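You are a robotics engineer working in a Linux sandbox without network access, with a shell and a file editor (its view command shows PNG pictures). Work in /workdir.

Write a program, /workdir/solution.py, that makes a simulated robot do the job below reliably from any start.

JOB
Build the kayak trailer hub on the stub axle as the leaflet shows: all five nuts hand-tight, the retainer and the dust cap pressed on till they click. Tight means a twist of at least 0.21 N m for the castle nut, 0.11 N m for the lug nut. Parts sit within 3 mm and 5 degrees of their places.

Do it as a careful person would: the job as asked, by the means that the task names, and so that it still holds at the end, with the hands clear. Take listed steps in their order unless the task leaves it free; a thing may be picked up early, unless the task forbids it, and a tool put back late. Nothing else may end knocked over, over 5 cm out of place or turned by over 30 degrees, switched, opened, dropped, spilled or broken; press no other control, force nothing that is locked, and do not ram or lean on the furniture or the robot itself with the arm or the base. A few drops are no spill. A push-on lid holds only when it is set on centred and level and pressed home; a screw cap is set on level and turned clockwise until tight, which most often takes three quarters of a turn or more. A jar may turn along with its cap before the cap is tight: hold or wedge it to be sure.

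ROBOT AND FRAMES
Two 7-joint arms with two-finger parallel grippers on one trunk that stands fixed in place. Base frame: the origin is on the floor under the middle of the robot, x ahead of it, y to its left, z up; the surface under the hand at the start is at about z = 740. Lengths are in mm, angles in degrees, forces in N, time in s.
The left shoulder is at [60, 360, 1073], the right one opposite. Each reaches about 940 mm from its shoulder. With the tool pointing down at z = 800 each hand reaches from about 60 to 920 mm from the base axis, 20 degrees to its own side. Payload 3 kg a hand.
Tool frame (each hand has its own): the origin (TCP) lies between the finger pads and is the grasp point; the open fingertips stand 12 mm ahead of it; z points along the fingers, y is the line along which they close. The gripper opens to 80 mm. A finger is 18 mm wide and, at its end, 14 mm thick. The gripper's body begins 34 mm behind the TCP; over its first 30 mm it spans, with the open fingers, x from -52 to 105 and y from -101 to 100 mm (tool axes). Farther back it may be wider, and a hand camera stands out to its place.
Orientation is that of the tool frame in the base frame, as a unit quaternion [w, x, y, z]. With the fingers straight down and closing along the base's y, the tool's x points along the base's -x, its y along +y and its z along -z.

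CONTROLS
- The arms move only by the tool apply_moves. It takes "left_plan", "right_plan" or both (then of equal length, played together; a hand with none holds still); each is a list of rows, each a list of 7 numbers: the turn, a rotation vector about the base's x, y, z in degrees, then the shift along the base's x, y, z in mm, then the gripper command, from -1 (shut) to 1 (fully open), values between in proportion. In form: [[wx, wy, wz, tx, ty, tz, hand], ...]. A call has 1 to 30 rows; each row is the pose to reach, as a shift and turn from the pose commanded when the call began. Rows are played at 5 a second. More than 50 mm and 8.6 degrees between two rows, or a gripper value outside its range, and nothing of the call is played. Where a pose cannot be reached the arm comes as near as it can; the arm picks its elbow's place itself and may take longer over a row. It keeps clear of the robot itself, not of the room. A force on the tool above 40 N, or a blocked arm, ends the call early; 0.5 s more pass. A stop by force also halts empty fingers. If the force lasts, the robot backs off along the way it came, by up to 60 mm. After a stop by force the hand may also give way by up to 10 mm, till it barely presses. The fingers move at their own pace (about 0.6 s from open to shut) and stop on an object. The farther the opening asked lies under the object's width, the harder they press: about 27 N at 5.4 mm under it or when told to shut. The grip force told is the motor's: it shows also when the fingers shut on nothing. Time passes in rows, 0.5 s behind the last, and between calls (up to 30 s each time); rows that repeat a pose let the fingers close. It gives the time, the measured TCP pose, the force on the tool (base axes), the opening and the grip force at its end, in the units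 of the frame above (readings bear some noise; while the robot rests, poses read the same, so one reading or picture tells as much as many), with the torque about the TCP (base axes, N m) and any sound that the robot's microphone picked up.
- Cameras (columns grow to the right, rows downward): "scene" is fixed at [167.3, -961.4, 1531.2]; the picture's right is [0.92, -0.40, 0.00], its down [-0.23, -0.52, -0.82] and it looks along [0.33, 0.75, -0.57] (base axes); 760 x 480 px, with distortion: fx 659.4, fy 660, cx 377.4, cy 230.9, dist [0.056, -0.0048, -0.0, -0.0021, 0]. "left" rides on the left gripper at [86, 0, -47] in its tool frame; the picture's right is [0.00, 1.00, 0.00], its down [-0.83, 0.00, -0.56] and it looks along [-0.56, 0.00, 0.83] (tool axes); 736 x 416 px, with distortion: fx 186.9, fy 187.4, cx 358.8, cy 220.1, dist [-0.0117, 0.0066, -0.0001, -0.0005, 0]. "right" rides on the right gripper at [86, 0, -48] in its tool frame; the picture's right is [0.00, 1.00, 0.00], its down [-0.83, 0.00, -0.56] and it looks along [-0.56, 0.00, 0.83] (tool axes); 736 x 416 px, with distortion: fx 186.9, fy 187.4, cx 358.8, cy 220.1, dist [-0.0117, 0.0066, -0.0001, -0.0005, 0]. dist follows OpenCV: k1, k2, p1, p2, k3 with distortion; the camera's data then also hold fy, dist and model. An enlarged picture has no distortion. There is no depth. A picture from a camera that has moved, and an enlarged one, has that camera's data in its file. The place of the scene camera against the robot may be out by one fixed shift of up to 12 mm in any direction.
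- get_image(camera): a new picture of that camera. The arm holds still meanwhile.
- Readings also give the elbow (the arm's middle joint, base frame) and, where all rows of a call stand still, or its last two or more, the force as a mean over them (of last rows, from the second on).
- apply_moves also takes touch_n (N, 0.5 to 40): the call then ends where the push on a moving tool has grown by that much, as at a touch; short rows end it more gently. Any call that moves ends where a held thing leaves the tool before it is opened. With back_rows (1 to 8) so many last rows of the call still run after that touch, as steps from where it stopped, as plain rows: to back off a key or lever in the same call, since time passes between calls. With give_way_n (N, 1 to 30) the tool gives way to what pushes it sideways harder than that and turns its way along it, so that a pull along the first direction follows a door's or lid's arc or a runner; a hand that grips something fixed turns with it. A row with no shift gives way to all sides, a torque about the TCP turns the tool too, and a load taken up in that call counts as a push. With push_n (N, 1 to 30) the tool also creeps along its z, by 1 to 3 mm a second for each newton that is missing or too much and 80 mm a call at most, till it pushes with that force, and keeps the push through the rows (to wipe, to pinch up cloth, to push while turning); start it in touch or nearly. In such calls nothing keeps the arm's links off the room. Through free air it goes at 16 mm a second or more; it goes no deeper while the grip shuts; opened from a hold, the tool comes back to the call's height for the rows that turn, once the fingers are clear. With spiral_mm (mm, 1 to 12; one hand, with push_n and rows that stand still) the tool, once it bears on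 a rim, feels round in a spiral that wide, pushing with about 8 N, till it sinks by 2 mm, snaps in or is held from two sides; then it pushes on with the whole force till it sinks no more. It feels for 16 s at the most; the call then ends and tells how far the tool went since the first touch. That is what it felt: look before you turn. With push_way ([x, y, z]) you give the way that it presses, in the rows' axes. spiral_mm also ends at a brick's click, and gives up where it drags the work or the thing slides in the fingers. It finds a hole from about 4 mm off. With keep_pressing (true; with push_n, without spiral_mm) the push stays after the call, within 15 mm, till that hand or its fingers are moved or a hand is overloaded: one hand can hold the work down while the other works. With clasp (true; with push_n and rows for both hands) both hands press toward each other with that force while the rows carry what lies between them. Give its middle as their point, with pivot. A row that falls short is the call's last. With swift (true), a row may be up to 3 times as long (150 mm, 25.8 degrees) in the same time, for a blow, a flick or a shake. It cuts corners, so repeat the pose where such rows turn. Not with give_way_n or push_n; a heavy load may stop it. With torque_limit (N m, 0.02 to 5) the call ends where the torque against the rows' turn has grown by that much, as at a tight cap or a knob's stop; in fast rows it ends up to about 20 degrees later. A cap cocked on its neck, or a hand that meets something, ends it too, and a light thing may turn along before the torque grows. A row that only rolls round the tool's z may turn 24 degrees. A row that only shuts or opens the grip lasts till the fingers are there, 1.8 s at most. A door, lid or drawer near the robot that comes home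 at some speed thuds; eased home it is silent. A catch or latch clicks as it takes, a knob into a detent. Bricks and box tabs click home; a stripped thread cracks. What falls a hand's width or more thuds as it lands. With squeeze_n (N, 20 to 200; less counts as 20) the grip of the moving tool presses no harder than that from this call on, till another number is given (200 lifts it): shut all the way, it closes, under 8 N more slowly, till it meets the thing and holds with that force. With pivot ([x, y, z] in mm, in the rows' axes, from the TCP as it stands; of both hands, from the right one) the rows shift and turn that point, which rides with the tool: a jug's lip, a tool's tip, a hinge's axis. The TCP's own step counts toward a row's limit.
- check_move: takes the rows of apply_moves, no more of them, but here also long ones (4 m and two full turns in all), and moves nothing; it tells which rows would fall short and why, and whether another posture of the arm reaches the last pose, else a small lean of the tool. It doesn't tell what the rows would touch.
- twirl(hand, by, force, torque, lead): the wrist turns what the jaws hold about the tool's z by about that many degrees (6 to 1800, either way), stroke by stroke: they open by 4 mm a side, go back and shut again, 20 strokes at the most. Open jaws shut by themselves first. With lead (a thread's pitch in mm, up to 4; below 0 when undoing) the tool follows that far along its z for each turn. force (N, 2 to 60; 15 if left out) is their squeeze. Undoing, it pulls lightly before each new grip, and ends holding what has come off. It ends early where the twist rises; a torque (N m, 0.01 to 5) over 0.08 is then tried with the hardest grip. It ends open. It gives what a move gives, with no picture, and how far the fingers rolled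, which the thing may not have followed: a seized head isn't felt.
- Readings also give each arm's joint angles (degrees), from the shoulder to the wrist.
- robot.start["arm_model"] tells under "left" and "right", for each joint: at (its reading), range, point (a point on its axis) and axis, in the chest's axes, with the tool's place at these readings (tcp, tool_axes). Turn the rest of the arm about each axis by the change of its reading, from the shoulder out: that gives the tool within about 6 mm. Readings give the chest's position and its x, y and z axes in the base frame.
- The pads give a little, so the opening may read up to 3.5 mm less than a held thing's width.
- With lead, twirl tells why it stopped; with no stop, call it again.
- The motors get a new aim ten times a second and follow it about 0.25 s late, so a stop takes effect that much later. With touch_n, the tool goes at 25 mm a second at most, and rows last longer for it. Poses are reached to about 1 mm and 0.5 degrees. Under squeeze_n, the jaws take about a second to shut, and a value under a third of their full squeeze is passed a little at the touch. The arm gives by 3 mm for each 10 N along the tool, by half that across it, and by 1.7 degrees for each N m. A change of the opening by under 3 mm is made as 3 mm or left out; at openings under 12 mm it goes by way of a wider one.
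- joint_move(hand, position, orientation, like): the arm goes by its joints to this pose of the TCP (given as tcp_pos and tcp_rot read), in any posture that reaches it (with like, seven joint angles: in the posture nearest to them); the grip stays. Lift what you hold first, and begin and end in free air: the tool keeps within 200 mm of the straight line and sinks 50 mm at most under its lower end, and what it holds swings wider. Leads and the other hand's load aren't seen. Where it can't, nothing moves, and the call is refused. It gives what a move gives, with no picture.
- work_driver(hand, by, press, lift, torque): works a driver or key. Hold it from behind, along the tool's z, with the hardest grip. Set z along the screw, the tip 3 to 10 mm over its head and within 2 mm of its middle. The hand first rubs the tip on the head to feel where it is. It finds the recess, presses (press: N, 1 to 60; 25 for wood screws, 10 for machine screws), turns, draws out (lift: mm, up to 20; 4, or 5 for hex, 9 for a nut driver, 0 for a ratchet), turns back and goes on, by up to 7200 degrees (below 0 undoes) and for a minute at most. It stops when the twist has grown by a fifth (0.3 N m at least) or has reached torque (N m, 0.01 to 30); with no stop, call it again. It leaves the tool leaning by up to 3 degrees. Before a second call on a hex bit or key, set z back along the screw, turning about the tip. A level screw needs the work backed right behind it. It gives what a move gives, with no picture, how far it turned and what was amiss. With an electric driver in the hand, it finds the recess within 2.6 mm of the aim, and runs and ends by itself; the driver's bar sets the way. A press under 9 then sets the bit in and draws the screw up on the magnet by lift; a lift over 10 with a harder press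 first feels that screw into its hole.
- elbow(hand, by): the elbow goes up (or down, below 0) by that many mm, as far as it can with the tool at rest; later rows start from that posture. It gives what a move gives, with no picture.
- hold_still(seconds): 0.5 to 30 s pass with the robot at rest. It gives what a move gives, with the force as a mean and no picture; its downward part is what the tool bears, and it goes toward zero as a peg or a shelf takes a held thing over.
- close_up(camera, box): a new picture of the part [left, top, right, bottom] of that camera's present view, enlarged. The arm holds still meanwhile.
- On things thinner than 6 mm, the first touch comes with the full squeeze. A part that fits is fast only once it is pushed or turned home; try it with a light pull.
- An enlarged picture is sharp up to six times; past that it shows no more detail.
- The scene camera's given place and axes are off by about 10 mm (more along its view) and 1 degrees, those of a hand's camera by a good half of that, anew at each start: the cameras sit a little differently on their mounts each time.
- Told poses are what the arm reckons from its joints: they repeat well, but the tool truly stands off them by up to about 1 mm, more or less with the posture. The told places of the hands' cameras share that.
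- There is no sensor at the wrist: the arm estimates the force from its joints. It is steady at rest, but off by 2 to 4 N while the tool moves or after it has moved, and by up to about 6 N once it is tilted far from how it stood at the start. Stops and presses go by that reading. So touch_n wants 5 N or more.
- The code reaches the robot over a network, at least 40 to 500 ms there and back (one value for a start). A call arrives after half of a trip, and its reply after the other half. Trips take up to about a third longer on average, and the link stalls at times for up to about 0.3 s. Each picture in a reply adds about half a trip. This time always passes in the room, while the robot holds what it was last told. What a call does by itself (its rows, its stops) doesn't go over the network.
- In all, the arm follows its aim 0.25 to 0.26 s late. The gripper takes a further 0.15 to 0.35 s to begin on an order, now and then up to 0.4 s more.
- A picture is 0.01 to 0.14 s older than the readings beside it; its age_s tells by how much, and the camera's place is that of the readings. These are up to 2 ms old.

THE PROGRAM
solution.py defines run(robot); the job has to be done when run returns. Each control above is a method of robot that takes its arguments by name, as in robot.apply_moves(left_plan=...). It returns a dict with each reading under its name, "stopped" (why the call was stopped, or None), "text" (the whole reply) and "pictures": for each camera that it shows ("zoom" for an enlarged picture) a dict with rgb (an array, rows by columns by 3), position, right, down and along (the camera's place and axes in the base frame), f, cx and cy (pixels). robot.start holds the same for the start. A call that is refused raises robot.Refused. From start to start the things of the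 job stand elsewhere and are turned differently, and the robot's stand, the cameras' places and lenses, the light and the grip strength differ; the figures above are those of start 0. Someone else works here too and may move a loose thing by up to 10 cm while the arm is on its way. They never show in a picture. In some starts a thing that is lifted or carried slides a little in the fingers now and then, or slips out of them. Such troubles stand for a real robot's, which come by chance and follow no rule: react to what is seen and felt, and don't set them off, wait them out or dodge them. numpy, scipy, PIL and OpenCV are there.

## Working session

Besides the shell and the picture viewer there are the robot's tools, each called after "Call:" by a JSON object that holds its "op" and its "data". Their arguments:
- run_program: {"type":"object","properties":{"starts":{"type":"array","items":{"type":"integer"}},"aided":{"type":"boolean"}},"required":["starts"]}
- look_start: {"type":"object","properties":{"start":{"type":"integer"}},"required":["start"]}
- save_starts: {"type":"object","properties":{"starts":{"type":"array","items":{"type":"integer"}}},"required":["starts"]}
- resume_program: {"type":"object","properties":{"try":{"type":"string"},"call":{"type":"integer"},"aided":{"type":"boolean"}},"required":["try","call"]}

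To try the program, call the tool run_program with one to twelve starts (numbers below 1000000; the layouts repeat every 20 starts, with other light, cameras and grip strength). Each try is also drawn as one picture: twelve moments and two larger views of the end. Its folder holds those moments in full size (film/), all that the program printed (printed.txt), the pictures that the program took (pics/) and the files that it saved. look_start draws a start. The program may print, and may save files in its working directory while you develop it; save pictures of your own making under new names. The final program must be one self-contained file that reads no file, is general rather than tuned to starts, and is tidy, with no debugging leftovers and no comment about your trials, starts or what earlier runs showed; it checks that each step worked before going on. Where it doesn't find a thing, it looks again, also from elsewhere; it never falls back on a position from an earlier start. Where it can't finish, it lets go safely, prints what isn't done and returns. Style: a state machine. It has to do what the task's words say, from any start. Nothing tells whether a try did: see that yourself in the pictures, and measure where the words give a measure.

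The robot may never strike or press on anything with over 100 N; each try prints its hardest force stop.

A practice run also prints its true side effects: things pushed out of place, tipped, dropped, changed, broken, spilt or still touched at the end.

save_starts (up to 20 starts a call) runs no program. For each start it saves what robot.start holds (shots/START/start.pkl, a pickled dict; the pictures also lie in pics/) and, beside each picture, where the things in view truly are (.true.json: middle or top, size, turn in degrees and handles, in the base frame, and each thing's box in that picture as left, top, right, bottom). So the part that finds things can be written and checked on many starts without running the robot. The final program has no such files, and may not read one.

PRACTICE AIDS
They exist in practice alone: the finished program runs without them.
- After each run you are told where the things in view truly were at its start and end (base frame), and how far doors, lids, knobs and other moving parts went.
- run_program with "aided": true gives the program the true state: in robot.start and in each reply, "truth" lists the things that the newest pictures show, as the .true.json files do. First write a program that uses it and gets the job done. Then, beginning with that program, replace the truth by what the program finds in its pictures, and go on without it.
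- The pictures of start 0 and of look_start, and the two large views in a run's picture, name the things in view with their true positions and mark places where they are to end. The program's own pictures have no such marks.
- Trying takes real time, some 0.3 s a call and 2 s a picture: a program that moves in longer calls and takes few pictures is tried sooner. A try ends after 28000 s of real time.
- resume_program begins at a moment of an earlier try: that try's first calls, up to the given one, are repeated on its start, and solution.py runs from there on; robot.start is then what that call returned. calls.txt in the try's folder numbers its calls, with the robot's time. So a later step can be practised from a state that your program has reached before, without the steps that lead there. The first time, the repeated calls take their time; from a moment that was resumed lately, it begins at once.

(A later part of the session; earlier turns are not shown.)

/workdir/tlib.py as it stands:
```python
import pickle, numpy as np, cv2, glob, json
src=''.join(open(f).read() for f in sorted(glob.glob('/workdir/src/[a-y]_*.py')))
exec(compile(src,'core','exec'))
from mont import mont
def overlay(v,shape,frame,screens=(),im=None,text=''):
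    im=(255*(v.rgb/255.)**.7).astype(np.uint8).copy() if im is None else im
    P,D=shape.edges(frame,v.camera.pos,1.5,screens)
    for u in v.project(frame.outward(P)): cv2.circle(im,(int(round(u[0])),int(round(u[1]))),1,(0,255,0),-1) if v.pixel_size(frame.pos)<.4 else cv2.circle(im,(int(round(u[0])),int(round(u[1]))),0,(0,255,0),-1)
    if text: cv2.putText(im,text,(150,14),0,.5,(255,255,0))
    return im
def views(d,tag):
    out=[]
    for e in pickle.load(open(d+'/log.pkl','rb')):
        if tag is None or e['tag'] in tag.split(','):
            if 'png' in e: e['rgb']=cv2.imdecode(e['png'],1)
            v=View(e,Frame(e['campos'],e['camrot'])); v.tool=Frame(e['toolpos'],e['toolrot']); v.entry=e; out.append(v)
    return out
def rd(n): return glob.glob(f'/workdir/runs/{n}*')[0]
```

```bash
cd /workdir; cat src/h_skills.py
```

```text
# ---------------------------------------------------------------- what the arms do

VIEW_HEIGHT = 1080.0
OVER_AXLE = TABLE + 190.0
PITCH = 1.5
SQUEEZE = 5.5
TO_AND_FRO = (6, 12, 6, 0, -6, -12, -6, 0)
NUDGES = [np.zeros(3)] + [np.array([*at, 0.0]) for at in spots(1.2, 6, 0) + spots(2.2, 6, 30)]


@dataclass
class Load:
    """A part in the fingers; `held` is its frame in the tool's axes."""
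    item: Item
    held: Frame
    width: float


class Bench:
    """The two arms at the table."""

    def __init__(self, robot):
        readings = {}
        self.arms = [Arm(robot, side, readings) for side in ("left", "right")]
        self.table = Table()

    # ---- getting about

    def sideways(self, y):
        """Keep a place for the hand off the wall beside the table."""
        axles = self.table.find(AXLE)
        return float(np.clip(y, axles[0].frame.pos[1] - 480, axles[0].frame.pos[1] + 480) if axles else min(y, 280))

    @staticmethod
    def safe_heights(arm, path, relief, floor, over):
        """The heights along a path that keep hand and load that far over the table, and over the things on it."""
        load = arm.load
        body = [HAND, finger_skin(load.width if load else arm.gap)]
        body = np.concatenate(body + [load.held.outward(load.item.kind.skin)] if load else body)
        swept = [frame_of(pose).outward(body) for pose in path]
        return path[:, 2] - [min(relief.headroom(points, 20) - over, points[:, 2].min() - TABLE - floor) for points in swept]

    def travel(self, arm, goal):
        """Take the hand to a pose, high over all that is on the way."""
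        path = np.concatenate([straightening(arm.pose), np.linspace(plumb(arm.pose), plumb(goal), 24), straightening(goal)])
        height = self.safe_heights(arm, path, self.table.relief(), 110, 22).max()
        corners = (arm.pose, plumb(arm.pose), plumb(goal), goal)
        arm.go(*(at_height(pose, max(pose[2], height)) for pose in corners), goal)
        arm.pose[:3] = arm.reading("tcp_pos")

    def carry(self, arm, goal):
        """Take a load to a pose: low, and over bare table where that can be, so that a fall would do no harm."""
        load, way = arm.load, plumb(goal - arm.pose)
        relief = self.table.relief([load.item])
        from_edge = cv2.distanceTransform(self.table.top.astype(np.uint8), cv2.DIST_L2, 5) * CELL

        def route(bend):
            count = max((apart(goal, arm.pose) + 1.5 * abs(bend)) / 28, np.linalg.norm(way[3:]) / 7)
            share = np.linspace(0, 1, 3 + int(count))[:, None]
            path = plumb(arm.pose) + share * way
            path[:, :3] += bend * np.sin(np.pi * share) * heading(bearing_of(way) + 90)
            path = np.concatenate([straightening(arm.pose), path, straightening(goal)[::-1]])
            path[:, 2] = ndimage.maximum_filter1d(self.safe_heights(arm, path, relief, 22, 12), 3)
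            path[[0, -1], 2] = np.maximum(path[[0, -1], 2], [arm.pose[2], goal[2]])
            return path

        def risk(pose):
            part = (frame_of(pose) @ load.held).outward(load.item.kind.skin)
            return (part[:, 2].min() - TABLE + 80 * np.isfinite(relief.headroom(part, 6))
                    + 2 * max(0.0, 90 - from_edge[cells_of(pose)]) + 10 * abs(pose[1] - self.sideways(pose[1]))
                    + 20 * min(arm.strain(pose), 30))

        arm.go(*min(map(route, (0, 50, -50, 100, -100, 150, -150)), key=lambda path: sum(map(risk, path))), goal)
        arm.pose[:3] = arm.reading("tcp_pos")

    def park(self, arm):
        place = pose_at([570, self.sideways(arm.sign * 520), VIEW_HEIGHT])
        if np.abs(arm.pose - place).max() > 30:
            with suppress(OutOfReach):
                arm.go(at_height(arm.pose, max(arm.pose[2], OVER_AXLE + 30)))
                self.travel(arm, place)
        if arm.is_contorted() or np.abs(arm.pose - place).max() > 30:
            arm.untwist(place)

    def use(self, arm):
        """Give one arm the table."""
        for each in self.arms:
            if each is not arm or arm.is_contorted():
                self.park(each)
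        return arm

    def withdraw(self, arm):
        """After a setback: take stock of the grip and lift the hand clear."""
        arm.settle()
        arm.sync()
        if arm.load and not arm.holds():
            self.table.forget(arm.load.item)
            arm.load = None
        if not arm.load:
            if arm.gap < arm.reading("finger_gap") - 2:
                arm.set_gap(min(FULL_GAP, float(arm.reading("finger_gap")) + OPENING))
            with suppress(OutOfReach):
                arm.go(at_height(arm.pose, max(arm.pose[2], OVER_AXLE)), speed=100)

    # ---- looking

    def viewpoints(self, again=False):
        """Places for the hand cameras, as (x, y, lean); `again` gives ones in between."""
        rows = ((475, 18), (595, 12), (670, 5)) if again else ((420, 20), (535, 15), (650, 10))
        axles = self.table.find(AXLE)
        middle = axles[0].frame.pos[1] if axles else 0.0
        columns = ((1, 245, -245, middle + 430, middle - 430) if again else
                   (110, -110, max(380, middle + 290), min(-380, middle - 290)))
        return [(x, self.sideways(y), lean) for y in columns for x, lean in rows]

    def view_from(self, x, y, lean):
        arm = self.use(self.arms[int(y < 0)])
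        arm.set_gap(FULL_GAP)
        camera = frame_of(pose_at([0, 0, 0], 0, lean)) @ arm.mount
        poses = [pose_at(np.array([x - back, y, VIEW_HEIGHT]) - camera.pos, 0, lean) for back in (0, 30, 60, 90)]
        self.travel(arm, next((pose for pose in poses if np.isfinite(arm.strain(pose))), poses[-1]))
        return arm

    def calibrate(self, arm):
        for x, y, lean in ((430, 240, 25), (480, 130, 20), (535, 280, 15)):
            self.view_from(x, arm.sign * y, lean)
            if arm.calibrate() > 0.22:
                return
        raise Setback(f"the {arm.side} camera does not show the fingers clearly")

    def gauge(self, arm):
        """Find the axle in an arm's own reckoning, from two sides."""
        item = self.table.find(AXLE)[0]
        axle = item.frame
        over = at_height(pose_at(axle.pos, arm.azimuth(axle.pos)), OVER_AXLE)
        if arm.strain(shifted(over, 30 * heading(over[3]))) > 1.8:
            return
        self.use(arm)
        eyes, tips = [], []
        for side in (-1, 1):
            self.travel(arm, turned(over, 55 * side))
            view = arm.look(axle.outward(131 * UP), 22)
            match = fit(view, AXLE_TIP, [axle], (7, 7, 0), [3, 3, 0.05, 0.01, 0.01, 0.01])
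            if match.score < 0.3:
                return
            eyes.append(view.camera.pos)
            tips.append(match.frame.outward(AXLE_TOP * UP))
        arm.axle = item.frame = Frame(crossing(eyes, tips) - AXLE_TOP * UP, axle.rot)

    def in_hand(self, arm):
        """See how the part lies in the fingers now."""
        load, kind = arm.load, arm.load.item.kind
        gap = float(arm.reading("finger_gap"))
        if not arm.holds():
            raise Setback(f"the {kind.name} is not in the fingers as it should be")
        view = arm.look((arm.tool() @ load.held).outward(kind.height * (0.85 if kind is HUB else 0.5) * UP),
                        1.2 * max(kind.radius, kind.height / 2) + 6)
        guesses = [view.tool @ Frame(np.zeros(3), turn("y", swing)) @ load.held for swing in (0, -10, 10)]
        if load.item.lying:
            guesses += [spun(guesses[0], kind.middle(guesses[0]), spin) for spin in (-30, -15, 15, 30)]
        match = fit(view, kind, guesses, (3, 3, 7), [2, 2, 2, 3, 3, 3 if kind.period else 0.3], [(Fingers(gap), view.tool)])
        if match.score < 0.3:
            raise Setback(f"the {kind.name} is not seen in the fingers")
        load.held = view.tool.inverse() @ match.frame

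    def seat_of(self, arm, item):
        """Where a part belongs, in an arm's own reckoning."""
        hubs = self.table.find(HUB, loose=False)
        seat = Frame(arm.axle.pos + item.kind.seat * UP, turn("z", (hubs[0].frame if hubs else arm.axle).yaw))
        return seat if item.stud is None else seat @ Frame(np.array([*STUDS[item.stud], 0.0]))

    def over_seat(self, arm, item):
        """The pose over a seat with the fingers between the studs or, at a stud, beside the hub's boss."""
        seat = self.seat_of(arm, item)
        pose = pose_at([*seat.pos[:2], OVER_AXLE], seat.yaw)
        if item.stud is None:
            return turned(pose, wrap(seat.yaw - arm.azimuth(pose), 90) - seat.yaw + arm.azimuth(pose))
        return arm.wound(turned(pose, bearing_of(STUDS[item.stud])), 180)

    def screens(self, *apart_from):
        return [(item.kind, item.frame) for item in self.table.items if not item.loose and item not in apart_from]

    def sight_hub(self, arm):
        """Follow the hub, which spins freely on the axle, by its bare studs."""
        hub, lugs = self.table.find(HUB, loose=False)[0], self.table.find(LUG, loose=False)
        seat = self.seat_of(arm, hub)
        studs = Shape([stud for k, stud in enumerate(HUB.solids[1:]) if all(lug.stud != k for lug in lugs)])
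        view = arm.look(seat.outward(BOSS_TOP * UP), 52)
        guesses = [spun(seat, seat.pos, spin) for spin in np.arange(-44, 45, 1.5)]
        screens = self.screens(hub) + [(Shape(HUB.solids[:1]), seat)]
        match = fit(view, studs, guesses, (1, 1, 0), [0.5, 0.5, 0.5, 0.01, 0.01, 3], screens, tries=2)
        if match.score < 0.3:
            raise Setback("the studs of the hub are not seen")
        hub.frame = Frame(seat.pos, match.frame.rot)
        return match.frame

    def inspect(self, arm, item):
        """Look at a part on its seat, if need be from two sides. Returns how far it stands above the
        seat, or None if it is not there."""
        kind, hubs = item.kind, self.table.find(HUB, loose=False)
        for side in (0, 50):
            over = self.over_seat(arm, item)
            self.travel(arm, turned(over, -side * np.sign(arm.winding(over))))
            if hubs and kind not in (HUB, LUG, CAP):
                self.sight_hub(arm)
            seat = self.seat_of(arm, item)
            middle = Frame(seat.pos + kind.play / 2 * UP, seat.rot)
            view = arm.look(middle.outward(kind.height * (0.8 if kind is HUB else 0.5) * UP),
                            1.1 * max(kind.radius, kind.height / 2) + 6 + kind.play / 4)
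            turns = ([turn("z", yaw) for yaw in np.arange(-kind.period / 2, kind.period / 2, 7.5)] if kind.period else
                     [np.eye(3)] + [turn("zyz", [-way, 8, way]) for way in range(0, 360, 60)])
            guesses = [spun(middle @ Frame(np.zeros(3), rot), arm.axle.pos, spin)
                       for spin in (range(-9, 10, 3) if kind is LUG else (0,)) for rot in turns]
            match = fit(view, kind, guesses, (1, 1, kind.play / 2 + 2), [0.5, 0.5, 3, 4, 4, 8], self.screens(item), tries=5)
            spin = wrap(bearing_of(match.frame.pos - arm.axle.pos) - bearing_of(seat.pos - arm.axle.pos))
            if match.score > 0.48 and abs(apart(match.frame.pos, arm.axle.pos) - apart(seat.pos, arm.axle.pos)) < 2.5:
                item.frame = match.frame
                if kind is LUG:
                    hubs[0].frame = spun(hubs[0].frame, hubs[0].frame.pos, spin)
                return match.frame.pos[2] - seat.pos[2]
        return None

    # ---- handling

    def pick(self, errand):
        """Take hold of a part and lift it. Returns False if it lies otherwise than was planned for."""
        arm, item, kind = self.use(errand.arm), errand.item, errand.item.kind
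        grip = item.frame.inverse() @ frame_of(errand.grasp)
        arm.set_gap(errand.width + OPENING)
        self.travel(arm, raised(errand.grasp, HOVER))
        spins = (0, -12, 12) if item.lying else (0, -15, 15, 30) if kind.period else (0,)
        guesses = [spun(item.frame, item.middle, spin) for spin in spins]
        view = arm.look(item.middle + (30 if kind is HUB else 0) * UP, 1.2 * max(kind.radius, kind.height / 2) + 14)
        match = resting_fit(view, kind, guesses, 9)
        if match.score < (0.36 if kind is LUG else 0.45):
            self.table.forget(item)
            raise Setback(f"the {kind.name} is no longer where it was")
        item.frame = match.frame
        grasp = pose_of(item.frame @ grip, errand.grasp[3])
        if abs(grasp[3] - errand.grasp[3]) > 20 or not self.table.relief([item]).grade(grasp, arm.gap):
            return False
        top = item.frame.outward(kind.skin)[:, 2].max()
        arm.go(at_height(grasp, top + tip_drop(grasp[4]) + 4), speed=120)
        if arm.feel(grasp, 8):
            if arm.pose[2] > grasp[2] + 2.5:
                raise Setback(f"the fingers met something beside the {kind.name}")
            arm.go(raised(arm.pose, 0.6))
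        arm.settle()
        held = arm.tool().inverse() @ item.frame
        held.pos[1] -= kind.middle(held)[1]
        arm.load = Load(item, held, errand.width)
        arm.set_gap(errand.width - SQUEEZE)
        if not arm.holds():
            raise Setback(f"the fingers did not close on the {kind.name}")
        arm.go(raised(arm.pose, 22), speed=80)
        self.in_hand(arm)
        return True

    def let_go(self, arm):
        arm.set_gap(arm.load.width + OPENING - 2)
        arm.load = None

    def put_down(self, arm, put):
        item = arm.load.item
        spot = item.kind.middle(frame_of(put) @ arm.load.held)
        self.carry(arm, raised(put, 25))
        self.in_hand(arm)
        put = put_pose(item.kind, arm.load.held, spot, *put[3:5])
        arm.go(raised(put, 8), speed=100)
        arm.feel(put, 6)
        item.frame, item.hemmed = laid_down(item, arm.load.held, arm.pose).frame, False
        self.let_go(arm)
        arm.go(shifted(arm.pose, -25 * frame_of(arm.pose).axis + 15 * UP), speed=100)

    def carrying(self, arm, point, yaw):
        """The pose that has the held part upright with its underside at a point."""
        held = arm.load.held
        lean = float(np.degrees(np.arctan2(held.axis[0], -held.axis[2])))
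        pose = pose_at(point, yaw, lean if abs(lean) > 2.5 else 0.0)
        return shifted(pose, -frame_of(pose).rot @ held.pos)

    def set_on(self, arm):
        """Set the held part on its seat, or as near to it as the fingers get, and let go."""
        item, kind = arm.load.item, arm.load.item.kind
        yaw = self.over_seat(arm, item)[3]
        if kind is HUB:
            yaw += wrap(arm.axle.yaw - (frame_of(pose_at([0, 0, 0], yaw)) @ arm.load.held).yaw, 90)
        entry = arm.axle.pos[2] + (AXLE_TOP if item.stud is None else HUB.seat + STUD_TOP)
        self.carry(arm, self.carrying(arm, [*self.seat_of(arm, item).pos[:2], entry + 35], yaw))
        seat = self.seat_of(arm, item)
        if item.stud is not None:
            seat.pos[:2] = self.sight_hub(arm).outward(np.array([*STUDS[item.stud], 0.0]))[:2]
        self.in_hand(arm)
        above = self.carrying(arm, [*seat.pos[:2], entry + 3], yaw)
        arm.go(above, speed=100)
        arm.trim(above)
        if kind in (SEAL, INNER, OUTER, WASHER):
            self.lower_ring(arm, above)
        else:
            self.lower_to_touch(arm, above, entry + 3 - seat.pos[2])
        if not arm.holds():
            raise Setback(f"the {kind.name} has left the fingers")
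        item.loose, item.frame = False, seat
        self.let_go(arm)
        arm.go(at_height(arm.pose, OVER_AXLE), speed=100)

    def lower_ring(self, arm, above):
        """Take a ring down the axle till the palm is near its tip, or the fingertips near the hub."""
        lowest = HUB.seat + BOSS_TOP + 0.8 + tip_drop(above[4]) if self.table.find(HUB, loose=False) else AXLE_TOP - 29.5
        for nudge in NUDGES:
            goal = shifted(at_height(above, arm.axle.pos[2] + lowest), nudge)
            if self.work_down(arm, goal, 6):
                arm.settle()
                return arm.trim(at_height(goal, max(goal[2], arm.reading("tcp_pos")[2])))
            arm.go(raised(arm.pose, 5), speed=60)
        raise Setback(f"the {arm.load.item.kind.name} does not go onto the axle")

    def lower_to_touch(self, arm, above, depth):
        kind = arm.load.item.kind
        for nudge in NUDGES:
            goal = shifted(raised(above, -depth - 4), nudge)
            if kind is HUB:
                self.work_down(arm, goal, 12)
            else:
                arm.feel(goal, 6)
            if arm.reading("tcp_pos")[2] < above[2] - depth + kind.play:
                return
            arm.go(raised(arm.pose, 6), speed=60)
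        raise Setback(f"the {kind.name} does not go onto its seat")

    @staticmethod
    def work_down(arm, goal, force):
        """Lower the load; where it binds, twist it to and fro under a light push. Returns whether it got there."""
        reached = np.inf
        while arm.feel(goal, force):
            if arm.pose[2] > reached - 1:
                return False
            reached = arm.pose[2]
            pushed = at_height(goal, max(goal[2], reached - 2 - force / 3))
            if arm.play([turned(pushed, angle) for angle in TO_AND_FRO]):
                raise Setback(f"the {arm.side} arm was stopped on the axle")
        return True

    # ---- fastening

    def press(self, arm, item, top, gap, force):
        """Press on a part with the fingertips till it clicks or the force is reached; twist one that only binds."""
        over = self.over_seat(arm, item)
        arm.set_gap(gap)
        start = at_height(over, item.frame.pos[2] + top + FINGERTIP + 7)
        arm.go(over, start, speed=100)
        idle, heard = arm.reading("wrist_force")[2], len(arm.sounds)
        arm.feel(raised(start, -item.kind.play - 10), 6)
        touch = arm.pose
        way = -UP - 0.2 * heading(arm.azimuth(start))
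        for _ in range(20):
            missing = force - (arm.reading("wrist_force")[2] - idle)
            if missing < 1.5 or len(arm.sounds) > heard or arm.play([shifted(arm.pose, min(3, missing / 3) * way)] * 3):
                break
        if item.kind not in CLICKING:
            arm.play([turned(arm.pose, angle) for angle in TO_AND_FRO * 2])
        arm.move(touch, speed=60)
        arm.go(over, speed=100)

    def screw(self, arm, item):
        """Run a nut down stroke by stroke till it is tight."""
        kind, centre = item.kind, self.over_seat(arm, item)
        sweep, open_gap, twist = (60, 28.0, 0.3) if kind is LUG else (120, 42.0, 0.38)
        lowest = self.seat_of(arm, item).pos[2] + kind.tips + FINGERTIP
        height = max(lowest, item.frame.pos[2] + kind.tips + FINGERTIP)
        start = turned(at_height(centre, height), sweep / 2 - (centre[3] + sweep / 2 - item.frame.yaw - 90) % 60)
        arm.set_gap(open_gap + 4)
        arm.go(at_height(start, OVER_AXLE), raised(start, kind.height + 4), speed=120)
        if arm.feel(start, 8):
            raise Setback(f"the fingers met something beside the {kind.name}")
        arm.settle()
        arm.trim(start)
        arm.set_gap(0.0)
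        flats = kind.width
        for _ in range(int(((height - lowest) / PITCH + 2.5) * 360 / sweep)):
            flats = min(flats, float(arm.reading("finger_gap")))
            if not -2 < arm.reading("finger_gap") - kind.width < 3.5:
                raise Setback(f"the fingers did not close on the {kind.name}")
            height = max(lowest, height - PITCH * (arm.pose[3] - centre[3] + sweep / 2) / 360)
            end = turned(at_height(centre, height - 1.0), -sweep / 2)
            ahead = arm.rolls(arm.pose, end) if height > lowest + 1.2 else []
            if not ahead and self.tighten(arm, end, twist, flats):
                arm.set_gap(open_gap + 4)
                arm.go(at_height(arm.pose, OVER_AXLE), speed=100)
                return
            end = end if ahead else arm.pose
            back = [end, *arm.rolls(end, turned(at_height(centre, height), end[3] - centre[3] + sweep))]
            if arm.play(ahead + back + back[-1:] * 2, [0.0] * len(ahead) + [open_gap] * len(back) + [0.0] * 2):
                raise Setback(f"the hand was stopped at the {kind.name}")
        raise Setback(f"the {kind.name} does not get tight")

    def tighten(self, arm, end, twist, flats):
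        """One stroke in small steps. Returns whether the nut is tight: it holds out against the
        twist three times in a row, or it stands still and forces the jaws apart."""
        stops = 0
        while stops or arm.pose[3] > end[3] + 1:
            goal = turned(end, max(-10.0 if stops else 0.0, arm.pose[3] - end[3] - 20))
            stopped = arm.play([*np.linspace(arm.pose, goal, 4)[1:], goal], torque_limit=twist)
            if stopped and "torque" not in stopped:
                raise Setback(f"the hand was stopped at the nut: {stopped}")
            stops = stops + 1 if stopped else 0
            if stops == 3 or arm.reading("finger_gap") > flats + 0.6:
                return True
        return False
```

```bash
cd /workdir; cat src/z_main.py src/f_survey.py
```

```text
# ---------------------------------------------------------------- the state machine

class State(Enum):
    SURVEY = auto()
    CHOOSE = auto()
    SEARCH = auto()
    FETCH = auto()
    SET_DOWN = auto()
    MOUNT = auto()
    SECURE = auto()
    RECOVER = auto()
    FINISH = auto()
    END = auto()


class HubBuilder:
    """Each state is a method that does its work and names the next state."""
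    MOST_SETBACKS = 8
    MOST_ERRANDS = 24

    def __init__(self, robot):
        self.robot = robot
        self.bench = Bench(robot)
        self.table = self.bench.table
        self.planner = Planner(self.bench)
        self.step = 0
        self.errand = None
        self.mounted = self.lost = None
        self.mishap = np.array([600.0, 0.0, TABLE])
        self.setbacks = self.errands = 0

    def run(self):
        state = State.SURVEY
        while state is not State.END:
            try:
                state = getattr(self, state.name.lower())()
            except (Setback, self.robot.Refused) as setback:
                print(f"Setback: {setback}")
                self.setbacks += 1
                state = State.END if state is State.FINISH else State.RECOVER

    def needed(self):
        return LEAFLET[self.step + bool(self.mounted):]

    def missing(self):
        """The kinds of parts that are still needed and have not been found."""
        return [kind for kind in self.needed() if len(self.table.find(kind, loose=True)) < self.needed().count(kind)]

    def survey(self):
        for arm in self.bench.arms:
            self.bench.calibrate(arm)
        for again in (False, True):
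            if not again or self.missing() or not self.table.find(AXLE):
                for index in range(len(self.bench.viewpoints(again))):
                    self.table.study(self.bench.view_from(*self.bench.viewpoints(again)[index]))
        if not self.table.find(AXLE):
            raise Setback("the stub axle is not found")
        self.table.chart()
        for arm in self.bench.arms:
            self.bench.gauge(arm)
        if not any(arm.axle for arm in self.bench.arms):
            raise Setback("the tip of the axle is not found")
        return State.CHOOSE

    def choose(self):
        if self.step == len(LEAFLET) or self.errands > self.MOST_ERRANDS:
            return State.FINISH
        kind = LEAFLET[self.step]
        if kind in self.missing():
            return State.SEARCH
        items = sorted(self.table.find(kind, loose=True)[:self.needed().count(kind)], key=lambda item: item.lying)
        self.errand = self.planner.clear_round_axle() if kind is HUB else None
        for plan in (self.planner.advance, self.planner.make_way):
            for item in items:
                self.errand = self.errand or plan(item)
        if not self.errand:
            self.table.forget(items[0])
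            raise Setback(f"the hand cannot get at the {kind.name}")
        self.errands += 1
        return State.FETCH

    def search(self):
        for kind in set(LEAFLET):
            items = self.table.find(kind, loose=True)
            for item in items if len(items) > self.needed().count(kind) else ():
                self.table.forget(item)
        viewpoints = self.bench.viewpoints(False) + self.bench.viewpoints(True)
        for count, viewpoint in enumerate(sorted(viewpoints, key=lambda place: apart(place, self.mishap - [60, 0, 0]))):
            if count == 4 and self.lost and self.bench.inspect(self.bench.use(self.errand.arm), self.lost) is not None:
                self.mounted, self.lost = self.lost, None
                self.mounted.loose = False
                self.table.forget(self.mounted)
                self.table.items.append(self.mounted)
                return State.SECURE
            self.table.study(self.bench.view_from(*viewpoint))
            if LEAFLET[self.step] not in self.missing():
                self.lost = None
            if not self.missing():
                return State.CHOOSE
        if LEAFLET[self.step] in self.missing():
            print(f"The {LEAFLET[self.step].name} is not found.")
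            return State.FINISH
        return State.CHOOSE

    def fetch(self):
        if not self.bench.pick(self.errand):
            return State.CHOOSE
        return State.MOUNT if self.errand.put is None else State.SET_DOWN

    def set_down(self):
        self.bench.put_down(self.errand.arm, self.errand.put)
        return State.CHOOSE

    def mount(self):
        arm, item = self.errand.arm, self.errand.item
        if item.kind is LUG:
            taken = [other.stud for other in self.table.find(LUG, loose=False)]
            choices = [Item(LUG, item.frame, stud=stud) for stud in range(len(STUDS)) if stud not in taken]
            item.stud = min(choices, key=lambda choice: arm.strain(self.bench.over_seat(arm, choice))).stud
        arm.sounds.clear()
        self.lost = item
        self.bench.set_on(arm)
        self.mounted, self.lost = item, None
        return State.SECURE

    def secure(self):
        arm, item, kind = self.bench.use(self.errand.arm), self.mounted, self.mounted.kind
        high = self.bench.inspect(arm, item)
        if high is None:
            self.table.forget(item)
            self.mounted, self.lost = None, item
            raise Setback(f"the {kind.name} is not seen on its seat")
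        if kind in NUTS:
            self.bench.screw(arm, item)
        elif kind in CLICKING and not arm.sounds:
            self.bench.press(arm, item, kind.height, 23.0 if kind is RETAINER else 0.0, 35)
        elif kind is HUB and high > 2:
            self.bench.press(arm, item, BOSS_TOP, 44.0, 25)
        elif kind is OUTER and high > 8 or kind is WASHER and high > 4:
            self.bench.press(arm, item, kind.height, 23.0, 20)
        if kind in NUTS + CLICKING:
            high = self.bench.inspect(arm, item)
            if high is None or high > 2.8 or (kind in CLICKING and not arm.sounds):
                raise Setback(f"the {kind.name} is not home")
        self.step, self.mounted, self.lost, self.setbacks, self.errands = self.step + 1, None, None, 0, 0
        return State.CHOOSE

    def recover(self):
        if self.setbacks > self.MOST_SETBACKS:
            return State.FINISH
        if self.errand:
            self.mishap = self.errand.arm.reading("tcp_pos")
        for arm in sorted(self.bench.arms, key=lambda arm: not arm.load):
            self.bench.withdraw(arm)
            if arm.load:
                load, self.lost = arm.load, None
                load.item.stud = None
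                for put in self.planner.put_poses(arm, load.item, load.held, self.errand.grasp[4], load.width)[:1]:
                    self.bench.put_down(arm, put)
                    return State.CHOOSE
                return State.FINISH
        if not any(arm.axle for arm in self.bench.arms):
            return State.SURVEY
        return State.SECURE if self.mounted else State.SEARCH

    def finish(self):
        undone = [kind.name for kind in LEAFLET[self.step:]]
        print(f"Not done: {', '.join(undone)}." if undone else "The hub is built.")
        for arm in self.bench.arms:
            if arm.load:
                arm.move(at_height(arm.pose, TABLE), speed=25, touch_n=12)
                self.bench.let_go(arm)
            self.bench.withdraw(arm)
        for arm in self.bench.arms:
            self.bench.park(arm)
        return State.END


def run(robot):
    HubBuilder(robot).run()


# ---------------------------------------------------------------- finding things on the table

@dataclass
class Blob:
    place: np.ndarray
    radius: float
    redness: float
    blueness: float


class Plan:
    """A picture from above, redrawn as a map of what is bare table and what is not."""

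    def __init__(self, view):
        self.eye = view.camera.pos
        pixels = view.project(GROUND)
        fingertips = view.project(view.tool.outward(np.array([9.0, 0.0, FINGERTIP + 4])))
        self.seen = view.shows(pixels) & (pixels[..., 1] < fingertips[1])
        rgb = cv2.medianBlur(view.sample(cv2.GaussianBlur(view.rgb, (0, 0), 1), pixels), 3)
        red, green, blue = np.moveaxis(np.log(rgb + np.float32(12)), -1, 0)
        light, warmth, green_cast = (red + green + blue) / 3, red - blue, green - (red + blue) / 2
        wood = self.seen & (warmth > np.percentile(warmth[self.seen], 75) - 0.14)
        warmth_off, green_off = warmth - np.median(warmth[wood]), green_cast - np.median(green_cast[wood])
        odd = np.hypot(warmth_off / np.median(warmth[wood]), green_off / 0.3)
        plain = (self.seen & (odd < 0.45)).astype(np.float32)
        usual = ((cv2.GaussianBlur(light * plain, (0, 0), 10) + 0.01 * np.median(light[wood]))
                 / (cv2.GaussianBlur(plain, (0, 0), 10) + 0.01))
        clutter = (self.seen & ((odd > 0.5) | (np.abs(light - usual) > 0.3))).astype(np.uint8)
        clutter = ndimage.binary_fill_holes(cv2.morphologyEx(clutter, cv2.MORPH_CLOSE, disc(4)))
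        self.clutter = cv2.morphologyEx(clutter.astype(np.uint8), cv2.MORPH_OPEN, disc(4))
        self.bare = self.seen & (self.clutter == 0)
        self.redness, self.blueness = warmth_off / 2 - green_off, -warmth_off

    def slide(self, points, height):
        """Move points along the lines of sight till they are at a height."""
        return self.eye + (points - self.eye) * (self.eye[2] - height) / (self.eye[2] - points[..., 2:])

    def silhouette(self, shape, frame):
        return np.any([footprint(self.slide(frame.outward(solid.skin()), GROUND[0, 0, 2])) for solid in shape.solids], 0)

    def explain(self, shape, frame):
        self.clutter[cv2.dilate(self.silhouette(shape, frame).astype(np.uint8), disc(6)) > 0] = 0

    def blobs(self):
        """Whole, free-standing patches of clutter, the widest first; explained ones drop out."""
        depth = cv2.distanceTransform(self.clutter, cv2.DIST_L2, 5) * CELL
        around = ring(0, 1, np.linspace(0, 2 * np.pi, 36, endpoint=False))
        while depth.max() > 6:
            cell = np.unravel_index(depth.argmax(), depth.shape)
            place, radius = GROUND[cell], float(depth[cell])
            distance = np.linalg.norm(GROUND - place, axis=-1)
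            whole = self.seen[cells_of(place + (radius + 10) * around)].all()
            alone = self.clutter[cells_of(place + (1.4 * radius + 14) * around)].mean() < 0.5
            if self.clutter[cell] and whole and alone and radius < 95 and apart(place, self.eye) < 270:
                patch = distance < radius
                yield Blob(place, radius, np.percentile(self.redness[patch], 80), np.percentile(self.blueness[patch], 70))
            depth[distance < 1.4 * radius + 9] = 0


@dataclass(eq=False)
class Item:
    """A thing that has been found. `stud` is where a lug nut sits on the hub, and
    `hemmed` tells that its neighbours have kept the hand from it."""
    kind: Kind
    frame: Frame
    score: float = 1.0
    loose: bool = True
    stud: int = None
    hemmed: bool = False

    @property
    def middle(self):
        return self.kind.middle(self.frame)

    @property
    def lying(self):
        return 45 < self.frame.tilt < 135


# How things rest on the table: kind, tilt, height of the underside, height of the outline, its radius from, to.
STANCES = ((SEAL, 0, 0, 4, 20, 36), (INNER, 0, 0, 7, 10, 36), (OUTER, 0, 0, 10, 10, 36), (WASHER, 0, STAND_TOP, 12, 9, 42),
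           (WASHER, 0, 0, 3, 9, 30), (CASTLE, 0, 0, 8, 10, 26), (RETAINER, 0, 0, 6, 16, 32), (LUG, 90, 0, 9, 0, 24),
           (LUG, 0, 0, 15, 0, 24), (CAP, 0, 0, 17, 18, 40), (HUB, 0, 0, 70, 62, 95), (AXLE, 0, 0, 6, 42, 66))


def dome_right(view, frame, expected):
    """A lying lug nut mirrors the table, so its outline hardly tells its ends apart; the gleam of its dome does.
    A faint gleam does not overrule the direction in which the dome is expected."""
    def gleam(lug):
        crown = lattice((1, 3, 0), 1.0) @ turn("z", bearing_of(lug.axis)).T + lug.outward(26.5 * UP) + 8.2 * UP
        red, _, blue = view.sample(view.image, view.project(crown)[None])[0].mean(0)
        return 2 * blue - red + 0.05 * lug.axis @ expected

    return max((frame, frame @ Frame(24 * UP, turn("x", 180))), key=gleam)


def resting_fit(view, kind, guesses, span, tries=3):
    """The best placement of a part that rests in the way of the guesses, within a span of them."""
    match = fit(view, kind, guesses, (span, span, 0), [5, 5, 1, 0.1, 0.1, 10 if kind.period else 0.01], tries=tries)
    eye, (place, rot) = view.camera.pos, (match.frame.pos, match.frame.rot)
    match.frame = Frame(eye + (place - eye) * (eye[2] - guesses[0].pos[2]) / (eye[2] - place[2]), rot)
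    if kind is LUG and 45 < match.frame.tilt < 135:
        match.frame = dome_right(view, match.frame, np.mean([guess.axis for guess in guesses], 0))
    return match


def identify(view, plan, blob):
    """The thing that explains a blob best, or None."""
    found = []
    for kind, tilt, floor, crest, least, most in STANCES:
        wrong_colour = (kind is RETAINER) != (blob.blueness > 0.6) or (kind is SEAL and blob.redness < 0.15)
        if least < blob.radius <= most and not wrong_colour:
            place, span = plan.slide(blob.place, TABLE + crest), 18 if most > 40 else 12
            guesses = [kind.resting(place, tilt, yaw, TABLE + floor)
                       for yaw in np.arange(0, 360 if tilt == 90 else kind.period or 1, 15)]
            match = resting_fit(view, kind, guesses, span, tries=4)
            filled = 1 - plan.bare[plan.silhouette(kind, match.frame)].mean()
            if match.score > (0.4 if least > 40 else 0.55) and filled > 0.7:
                found.append(Item(kind, match.frame, match.score, loose=kind is not AXLE))
    return max(found, key=lambda item: item.score, default=None)


class Table:
    """What is known of the table: the things on it, its free top and the scenery behind."""

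    def __init__(self):
        self.items, self.plans = [], []
        self.top = np.zeros(GROUND.shape[:2], bool)
        self.scenery = np.zeros(GROUND.shape[:2], np.float32)

    def find(self, kind, loose=None):
        return sorted((item for item in self.items if item.kind is kind and loose in (None, item.loose)),
                      key=lambda item: -item.score)

    def forget(self, item):
        self.items = [other for other in self.items if other is not item]

    def study(self, arm):
        """Take in what a hand camera sees from high above."""
        plan = Plan(arm.look((arm.tool() @ arm.mount).outward(np.array([0.0, -76.0, 300.0])), 216))
        self.plans.append(plan)
        for item in self.items:
            if item.loose and plan.bare[plan.silhouette(item.kind, item.frame)].mean() > 0.85:
                self.forget(item)
            elif item.kind is not STAND or self.find(WASHER):
                plan.explain(item.kind, item.frame)
        for blob in plan.blobs():
            item = identify(arm.look(blob.place, max(42, 1.6 * blob.radius)), plan, blob)
            if item and all(apart(item.middle, other.middle) > 18 for other in self.items if other.kind is not STAND):
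                self.items.append(item)
                plan.explain(item.kind, item.frame)
                if item.kind is WASHER and item.frame.pos[2] > TABLE + STAND_TOP / 2:
                    self.items = [other for other in self.items if other.kind is not STAND]
                    self.items.append(Item(STAND, upright(item.middle, TABLE), loose=False))
                    plan.explain(STAND, self.items[-1].frame)

    def chart(self):
        """Map the free top, and the leaflet and what else stands behind the work, from the views so far."""
        for plan in self.plans:
            for item in self.items:
                plan.explain(item.kind, item.frame)
        clutter, bare = sum(plan.clutter for plan in self.plans), sum(plan.bare.astype(int) for plan in self.plans)
        seen = np.any([plan.seen for plan in self.plans], 0)
        other = cv2.morphologyEx((~seen | (clutter > 0) & (clutter >= bare)).astype(np.uint8), cv2.MORPH_OPEN, disc(12))
        axle = self.find(AXLE)[0].frame.pos
        labels, _ = ndimage.label(other == 0)
        self.top = labels == labels[cells_of(axle)]
        labels, _ = ndimage.label(~self.top)
        large = ~self.top & (np.bincount(labels.ravel())[labels] * CELL ** 2 > 6000)
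        x = GROUND[..., 0]
        foot = ndimage.minimum_filter1d(np.where(large & (x > axle[0] + 80), x, x.max()).min(0), 15)
        self.scenery = np.clip(2.0 * (x - foot + 4), 0, 280).astype(np.float32)

    def relief(self, without=(), more=()):
        return Relief(self.scenery, [(item.kind, item.frame) for item in self.items if item not in without] + list(more))
```

```bash
cd /workdir; cat src/c_vision.py; cat offl.py devrun.py devtools.py
```

```text
# ---------------------------------------------------------------- fitting shapes to pictures

@dataclass
class Match:
    frame: Frame
    score: float


class View:
    """An undistorted picture together with the place of the camera that took it."""

    def __init__(self, picture, camera):
        self.camera = camera
        self.f = picture["f"]
        self.centre = np.array([picture["cx"], picture["cy"]])
        self.rgb = np.asarray(picture["rgb"])
        self.size = np.array(self.rgb.shape[1::-1])
        self.image = cv2.GaussianBlur(np.sqrt((self.rgb + 4.0) / 259).astype(np.float32), (0, 0), 0.8)
        self.fields = {}

    def project(self, points):
        local = self.camera.inward(points)
        return self.f * local[..., :2] / np.maximum(local[..., 2:], 1.0) + self.centre

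    def pixel_size(self, point):
        return max(self.camera.inward(point)[2], 20.0) / self.f

    def shows(self, pixels, margin=3):
        return np.all((pixels > margin) & (pixels < self.size - 1 - margin), axis=-1)

    def normals(self, points, directions):
        along = unit(self.project(points + 0.05 * directions) - self.project(points))
        return along[..., ::-1] * [1, -1]

    @staticmethod
    def sample(image, pixels):
        return cv2.remap(image, pixels.astype(np.float32), None, cv2.INTER_LINEAR)

    def edge_field(self, blur):
        """Per pixel, the doubled angle of the edge normal as a vector that is 1 long at clear edges."""
        if blur not in self.fields:
            image = cv2.GaussianBlur(self.image, (0, 0), blur) if blur else self.image
            gx, gy = cv2.Sobel(image, -1, 1, 0) / 8, cv2.Sobel(image, -1, 0, 1) / 8
            xx, yy, xy = (gx * gx).sum(2), (gy * gy).sum(2), (gx * gy).sum(2)
            faint = max(3.0 * np.median(xx + yy), (0.02 / (1 + blur)) ** 2) * 2
            self.fields[blur] = np.dstack([xx - yy, 2 * xy]) / (xx + yy + faint)[..., None]
        return self.fields[blur]

    def agreement(self, points, directions, shifts, blur):
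        """How well the picture's edges follow the model's, for each shift of the model."""
        nx, ny = self.normals(points, directions).T
        seen = self.sample(self.edge_field(blur), self.project(points + shifts[:, None]))
        return (seen[..., 0] * (nx * nx - ny * ny) + seen[..., 1] * 2 * nx * ny).mean(1)

    def nearest_edges(self, pixels, normals, reach):
        """Offset along each normal to the strongest edge near by, and the trust in it."""
        offsets = np.arange(-reach - 1, reach + 1.01, 0.5)
        across = pixels[:, None] + normals[:, None] * offsets[:, None]
        along = normals[:, None, ::-1] * [1, -1]
        profile = sum(self.sample(self.image, across + k * along) for k in (-1.5, 0, 1.5)) / 3
        slope = np.linalg.norm(profile[:, 2:] - profile[:, :-2], axis=2)
        before, here, after = slope[:, :-2], slope[:, 1:-1], slope[:, 2:]
        offsets = offsets[2:-2]
        merit = np.sqrt(here) * (here >= before) * (here >= after) * np.exp(-0.5 * (offsets / reach) ** 2)
        best = np.arange(len(pixels)), merit.argmax(1)
        a, b, c = before[best], here[best], after[best]
        offset = offsets[best[1]] + 0.25 * np.clip((a - c) / np.minimum(a - 2 * b + c, -1e-9), -1, 1)
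        return offset, (merit[best] > 0) * self.shows(pixels) * b ** 2 / (b ** 2 + 0.015 ** 2)


def align(views, outlines, start, slack, reaches):
    """Move a frame till its edges lie on those in the pictures. `slack` says how far it may be off:
    in mm along, and in degrees about, the base axes."""
    frame, drift = start, np.zeros(6)
    stiffness = 1 / (np.maximum(slack, 1e-3) * np.repeat([1, np.pi / 180], 3)) ** 2
    for reach in reaches:
        rows, gaps, trusts = [], [], []
        for view, (local, directions) in zip(views, outlines):
            points = frame.outward(local)
            pixels, normals = view.project(points), view.normals(points, directions @ frame.rot.T)
            offset, trust = view.nearest_edges(pixels, normals, reach)
            push = np.stack([((view.project(points + 0.01 * e) - pixels) * normals).sum(1) / 0.01
                             for e in np.eye(3)], 1)
            rows.append(np.hstack([push, np.cross(points - frame.pos, push)]))
            gaps.append(offset)
            trusts.append(trust)
        rows, gaps, trusts = map(np.concatenate, (rows, gaps, trusts))
        step = np.zeros(6)
        for _ in range(4):
            misfit = (gaps - rows @ step) / (0.3 * reach)
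            weighted = rows.T * 0.2 * trusts / (1 + misfit ** 2) ** 2
            step = np.linalg.solve(weighted @ rows + np.diag(stiffness), weighted @ gaps - stiffness * drift)
        drift += step
        frame = Frame(frame.pos + step[:3], Rotation.from_rotvec(step[3:]).as_matrix() @ frame.rot)
    return Match(frame, float(np.mean(trusts * (np.abs(gaps - rows @ step) < 1.0))) if len(gaps) else 0.0)


def lattice(spans, step):
    axes = [np.arange(-round(span / step), round(span / step) + 1) * step for span in spans]
    return np.stack(np.meshgrid(*axes, indexing="ij"), -1).reshape(-1, 3)


def fit(view, shape, guesses, spans, slack, screens=(), tries=3):
    """The best placement of a shape within `spans` (mm along the base axes) of one of the guesses."""
    pixel = view.pixel_size(guesses[0].pos)
    step = max(1.5 * pixel, min(1.0, max(spans) / 6))
    blur = int(round(0.5 * step / pixel))
    shifts = lattice(spans, step)
    eye = view.camera.pos
    starts = []
    for guess in guesses:
        points, directions = shape.edges(guess, eye, max(2.0, shape.radius / 12), screens)
        if len(points) > 8:
            merit = np.concatenate([view.agreement(guess.outward(points), directions @ guess.rot.T, some, blur)
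                                    for some in np.array_split(shifts, 1 + len(shifts) // 500)])
            for _ in range(tries):
                best = merit.argmax()
                starts.append((merit[best], Frame(guess.pos + shifts[best], guess.rot)))
                merit[np.linalg.norm(shifts - shifts[best], axis=1) < 1.9 * step] = -1
    spacing = max(1.0, 2 * pixel, shape.radius / 30)
    wide = max(2.0, 1.2 * step / pixel)
    matches = [Match(guesses[0], 0.0)]
    for _, start in sorted(starts, key=lambda s: -s[0])[:tries]:
        rough = align([view], [shape.edges(start, eye, spacing, screens)], start, slack, (wide, wide, 2.5))
        outline = shape.edges(rough.frame, eye, spacing, screens)
        matches.append(align([view], [outline], rough.frame, slack, (2.5, 2, 2)))
    return max(matches, key=lambda match: match.score)
from tlib import *
KINDS={k.name:k for k in (*LEAFLET,AXLE,STAND)}
class FakeArm(Arm):
    def __init__(s,side):
        s.side=side; s.sign=1 if side=='left' else -1; s.shoulder=np.array([60.,s.sign*360.,1073.]); s.load=None; s.axle=None; s.gap=80; s.unreached=[]
    def can_follow(s,*g): return True
class FakeBench:
    def __init__(s): s.arms=[FakeArm('left'),FakeArm('right')]; s.table=Table()
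    def use(s,a): return a
def load(run,n):
    S=pickle.load(open(rd(run)+'/snaps.pkl','rb')); st=S[n]; top,scen=S['top']; b=FakeBench(); T=b.table; F=lambda f:f and Frame(*f)
    T.top=np.unpackbits(top)[:T.top.size].reshape(T.top.shape)>0; T.scenery=scen.astype(np.float32)
    T.items=[Item(KINDS[k],F(f),s,l,d) for k,f,s,l,d in st['items']]
    for a,(m,x,g,s,l) in zip(b.arms,st['arms']): a.mount,a.axle=F(m),F(x)
    return b,Planner(b)
np.set_printoptions(suppress=True,linewidth=200,precision=1)


class Counted:
    def __init__(s,r): s._r=r; s.n=0; s.truth=None; s.start=r.start; s.Refused=r.Refused
    def __getattr__(s,k):
        f=getattr(s._r,k)
        def g(*a,**kw):
            s.n+=1; r=f(*a,**kw)
            if r.get('truth'): s.truth=r['truth']
            return r
        return g
def true_near(robot,place,r=80):
    for t in robot.truth or []:
        if apart(t['centre'],place)<r: P('      TRUE',t['name'],t['centre'],'yaw',t['yaw'],'tilt',t['tilt'],t['foot_top_z'])
def true_all(b):
    if b.robot.truth is None: return
    b.robot.get_image(camera='scene'); k=LEAFLET[min(b.step,11)].name.split()[-1]
    P('      TRUE',[(t['centre'],t['tilt']) for t in b.robot.truth if k in t['name']])
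def spy(cls,name,after):
    f=getattr(cls,name)
    def g(self,*a,**k):
        r=f(self,*a,**k); after(self,r,*a); return r
    setattr(cls,name,g)
spy(Arm,'calibrate',lambda a,r:P('   calib',a.side,(a.mount.pos-a.told_mount.pos).round(2),'%.2f'%r))
spy(Arm,'play',lambda a,r,*_:(r or 'heard' in a.readings) and show(a,'play'))
spy(Arm,'untwist',lambda a,r,g:P('   untwist',a.side,a.reading('joint angles')))
spy(Arm,'can_follow',lambda a,r,*g:r or P('   cannot follow',a.side,[x.round() for x in g[1::2]]))
spy(Bench,'gauge',lambda b,r,a:P('   gauge',a.side,a.axle and a.axle.pos.round(2)))
spy(Bench,'in_hand',lambda b,r,a:P('   held',a.load.held.pos.round(2),np.degrees(a.load.held.axis[:2]).round(1),'gap',a.reading('finger_gap')))
def _ins(b,r,a,i):
    P('   inspect',i.kind.name,'high',r if r is None else round(r,2),'off',(i.frame.pos-b.seat_of(a,i).pos)[:2].round(2)); true_near(a.robot,i.middle,12)
spy(Bench,'inspect',_ins)
spy(Arm,'trim',lambda a,r,g:P('   trim',(pose_of(a.tool(),g[3])-g).round(2),a.reading('joint angles').round()))
spy(Arm,'play',lambda a,r,*_:sys._getframe(2).f_code.co_name=='tighten' and not r and show(a,'step'))
spy(Bench,'let_go',lambda b,r,a:show(a,'let go'))
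def _state(name):
    f=getattr(HubBuilder,name)
    def g(self):
        t0=time.process_time()
        if name!='choose': P(name.upper(),'call',self.robot.n,'t',max(a.readings['time_s'] for a in self.bench.arms),LEAFLET[min(self.step,11)].name)
        snap(self,name)
        try: r=f(self)
        except (Setback,self.robot.Refused) as e:
            P('   SETBACK',e); true_all(self); raise
        if name=='choose' and r is State.FETCH:
            e=self.errand; P('CHOOSE',e.item.kind.name,e.arm.side,e.grasp.round(),'cost %.1f'%e.cost,'put',None if e.put is None else e.put.round(),'cpu %.1f'%(time.process_time()-t0),e.arm.reading('joint angles').round())
        if name in('survey','search'):
            for i in self.table.items: P('   item',i.kind.name,i.middle.round(1),'tilt %.0f yaw %.0f score %.2f'%(i.frame.tilt,i.frame.yaw,i.score))
        if name=='secure' and self.step==STOP_AFTER: return State.END
        return r
    setattr(HubBuilder,name,g)
for _n in 'survey choose search fetch set_down mount secure recover finish'.split(): _state(_n)
KINDS={k.name:k for k in (*LEAFLET,AXLE,STAND)}
def _fr(f): return f and (f.pos,f.rot)
def snap(b,name):
    if name=='survey': return
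    T=b.table; ix=lambda i: T.items.index(i) if i in T.items else None; e=b.errand
    st=dict(state=name,step=b.step,items=[(i.kind.name,_fr(i.frame),i.score,i.loose,i.stud) for i in T.items],mounted=ix(b.mounted),
        arms=[(_fr(a.mount),_fr(a.axle),a.gap,a.sounds[:],a.load and (ix(a.load.item),_fr(a.load.held),a.load.width)) for a in b.bench.arms],
        errand=e and (b.bench.arms.index(e.arm),ix(e.item),e.grasp,e.width,e.cost,e.put))
    SNAPS[b.robot.n]=st
    if 'top' not in SNAPS: SNAPS['top']=(np.packbits(T.top),T.scenery.astype(np.uint16))
SNAPS={}
def restore(b,blob,n):
    import zlib,base64
    st,(top,scen)=pickle.loads(zlib.decompress(base64.b85decode(blob))); T=b.table; F=lambda f:f and Frame(*f)
    T.top=np.unpackbits(top)[:T.top.size].reshape(T.top.shape)>0; T.scenery=scen.astype(np.float32)
    T.items=[Item(KINDS[k],F(f),s,l,d) for k,f,s,l,d in st['items']]; it=lambda i:None if i is None else T.items[i]
    b.step=st['step']; b.mounted=it(st['mounted'])
    for a,(m,x,g,s,l) in zip(b.bench.arms,st['arms']): a.mount,a.axle,a.gap,a.sounds,a.load=F(m),F(x),g,s,l and Load(it(l[0]),F(l[1]),l[2])
    e=st['errand']
    if e and e[1] is not None: b.errand=Errand(b.bench.arms[e[0]],it(e[1]),*e[2:])
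    b.robot.n+=n; first=State[st['state'].upper()]; sv=b.survey
    def once(): b.survey=sv; return first
    b.survey=once
STOP_AFTER=99; RESUME=None; EXPERIMENT=None
def run(robot):
    np.set_printoptions(suppress=True,linewidth=200)
    b=HubBuilder(Counted(robot)); t0=time.time()
    if RESUME: restore(b,*RESUME)
    try: EXPERIMENT(b) if EXPERIMENT else b.run()
    except Exception: P(traceback.format_exc()); print(traceback.format_exc()[-600:])
    finally:
        save(); pickle.dump(SNAPS,open('snaps.pkl','wb')); print('step',b.step,'calls',b.robot.n,'real %.0f'%(time.time()-t0),'cpu %.0f'%time.process_time())


import pickle, time, sys, traceback, os
LOG=[]; OUT=[]
def P(*a):
    s=' '.join(str(x) for x in a); OUT.append(s); open('trace.txt','a').write(s+'\n')
def caller(n=2): return sys._getframe(n).f_code.co_name
_look=Arm.look
def look(self,point,half,tag=''):
    v=_look(self,point,half)
    ok,buf=cv2.imencode('.png',v.rgb)
    v.entry=dict(tag=tag or caller(),side=self.side,png=buf,f=v.f,cx=v.centre[0],cy=v.centre[1],campos=v.camera.pos,camrot=v.camera.rot,toolpos=v.tool.pos,toolrot=v.tool.rot,gap=float(self.reading('finger_gap')),t=self.readings['time_s'],fits=[],n=len(LOG))
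    LOG.append(v.entry); return v
Arm.look=look
def save(): pickle.dump(LOG,open('log.pkl','wb'))
def fmt(m): return f"{m.frame.pos.round(2)} tilt {m.frame.tilt:.1f} yaw {m.frame.yaw:.1f} score {m.score:.2f}"
_fit=fit
def fit(view,shape,*a,**k):
    m=_fit(view,shape,*a,**k); name=getattr(shape,'name',type(shape).__name__)
    view.entry['fits'].append((name,m.frame.pos,m.frame.rot,m.score))
    who=caller(3) if caller()=='resting_fit' else caller()
    if who not in ('identify','calibrate'): P('   fit',view.entry['n'],who,name,fmt(m))
    return m
def show(a,tag=''):
    r=a.readings; h=a.side
    P('  ',tag,'t',r['time_s'],'p',r[h+'_tcp_pos'],'yaw %.1f'%pose_of(a.tool(),a.pose[3])[3],'F',r[h+'_wrist_force'],'T',r[h+'_wrist_torque'],'gap',r[h+'_finger_gap'],r.get('heard',''),(r['stopped'] or '')[:150])
```

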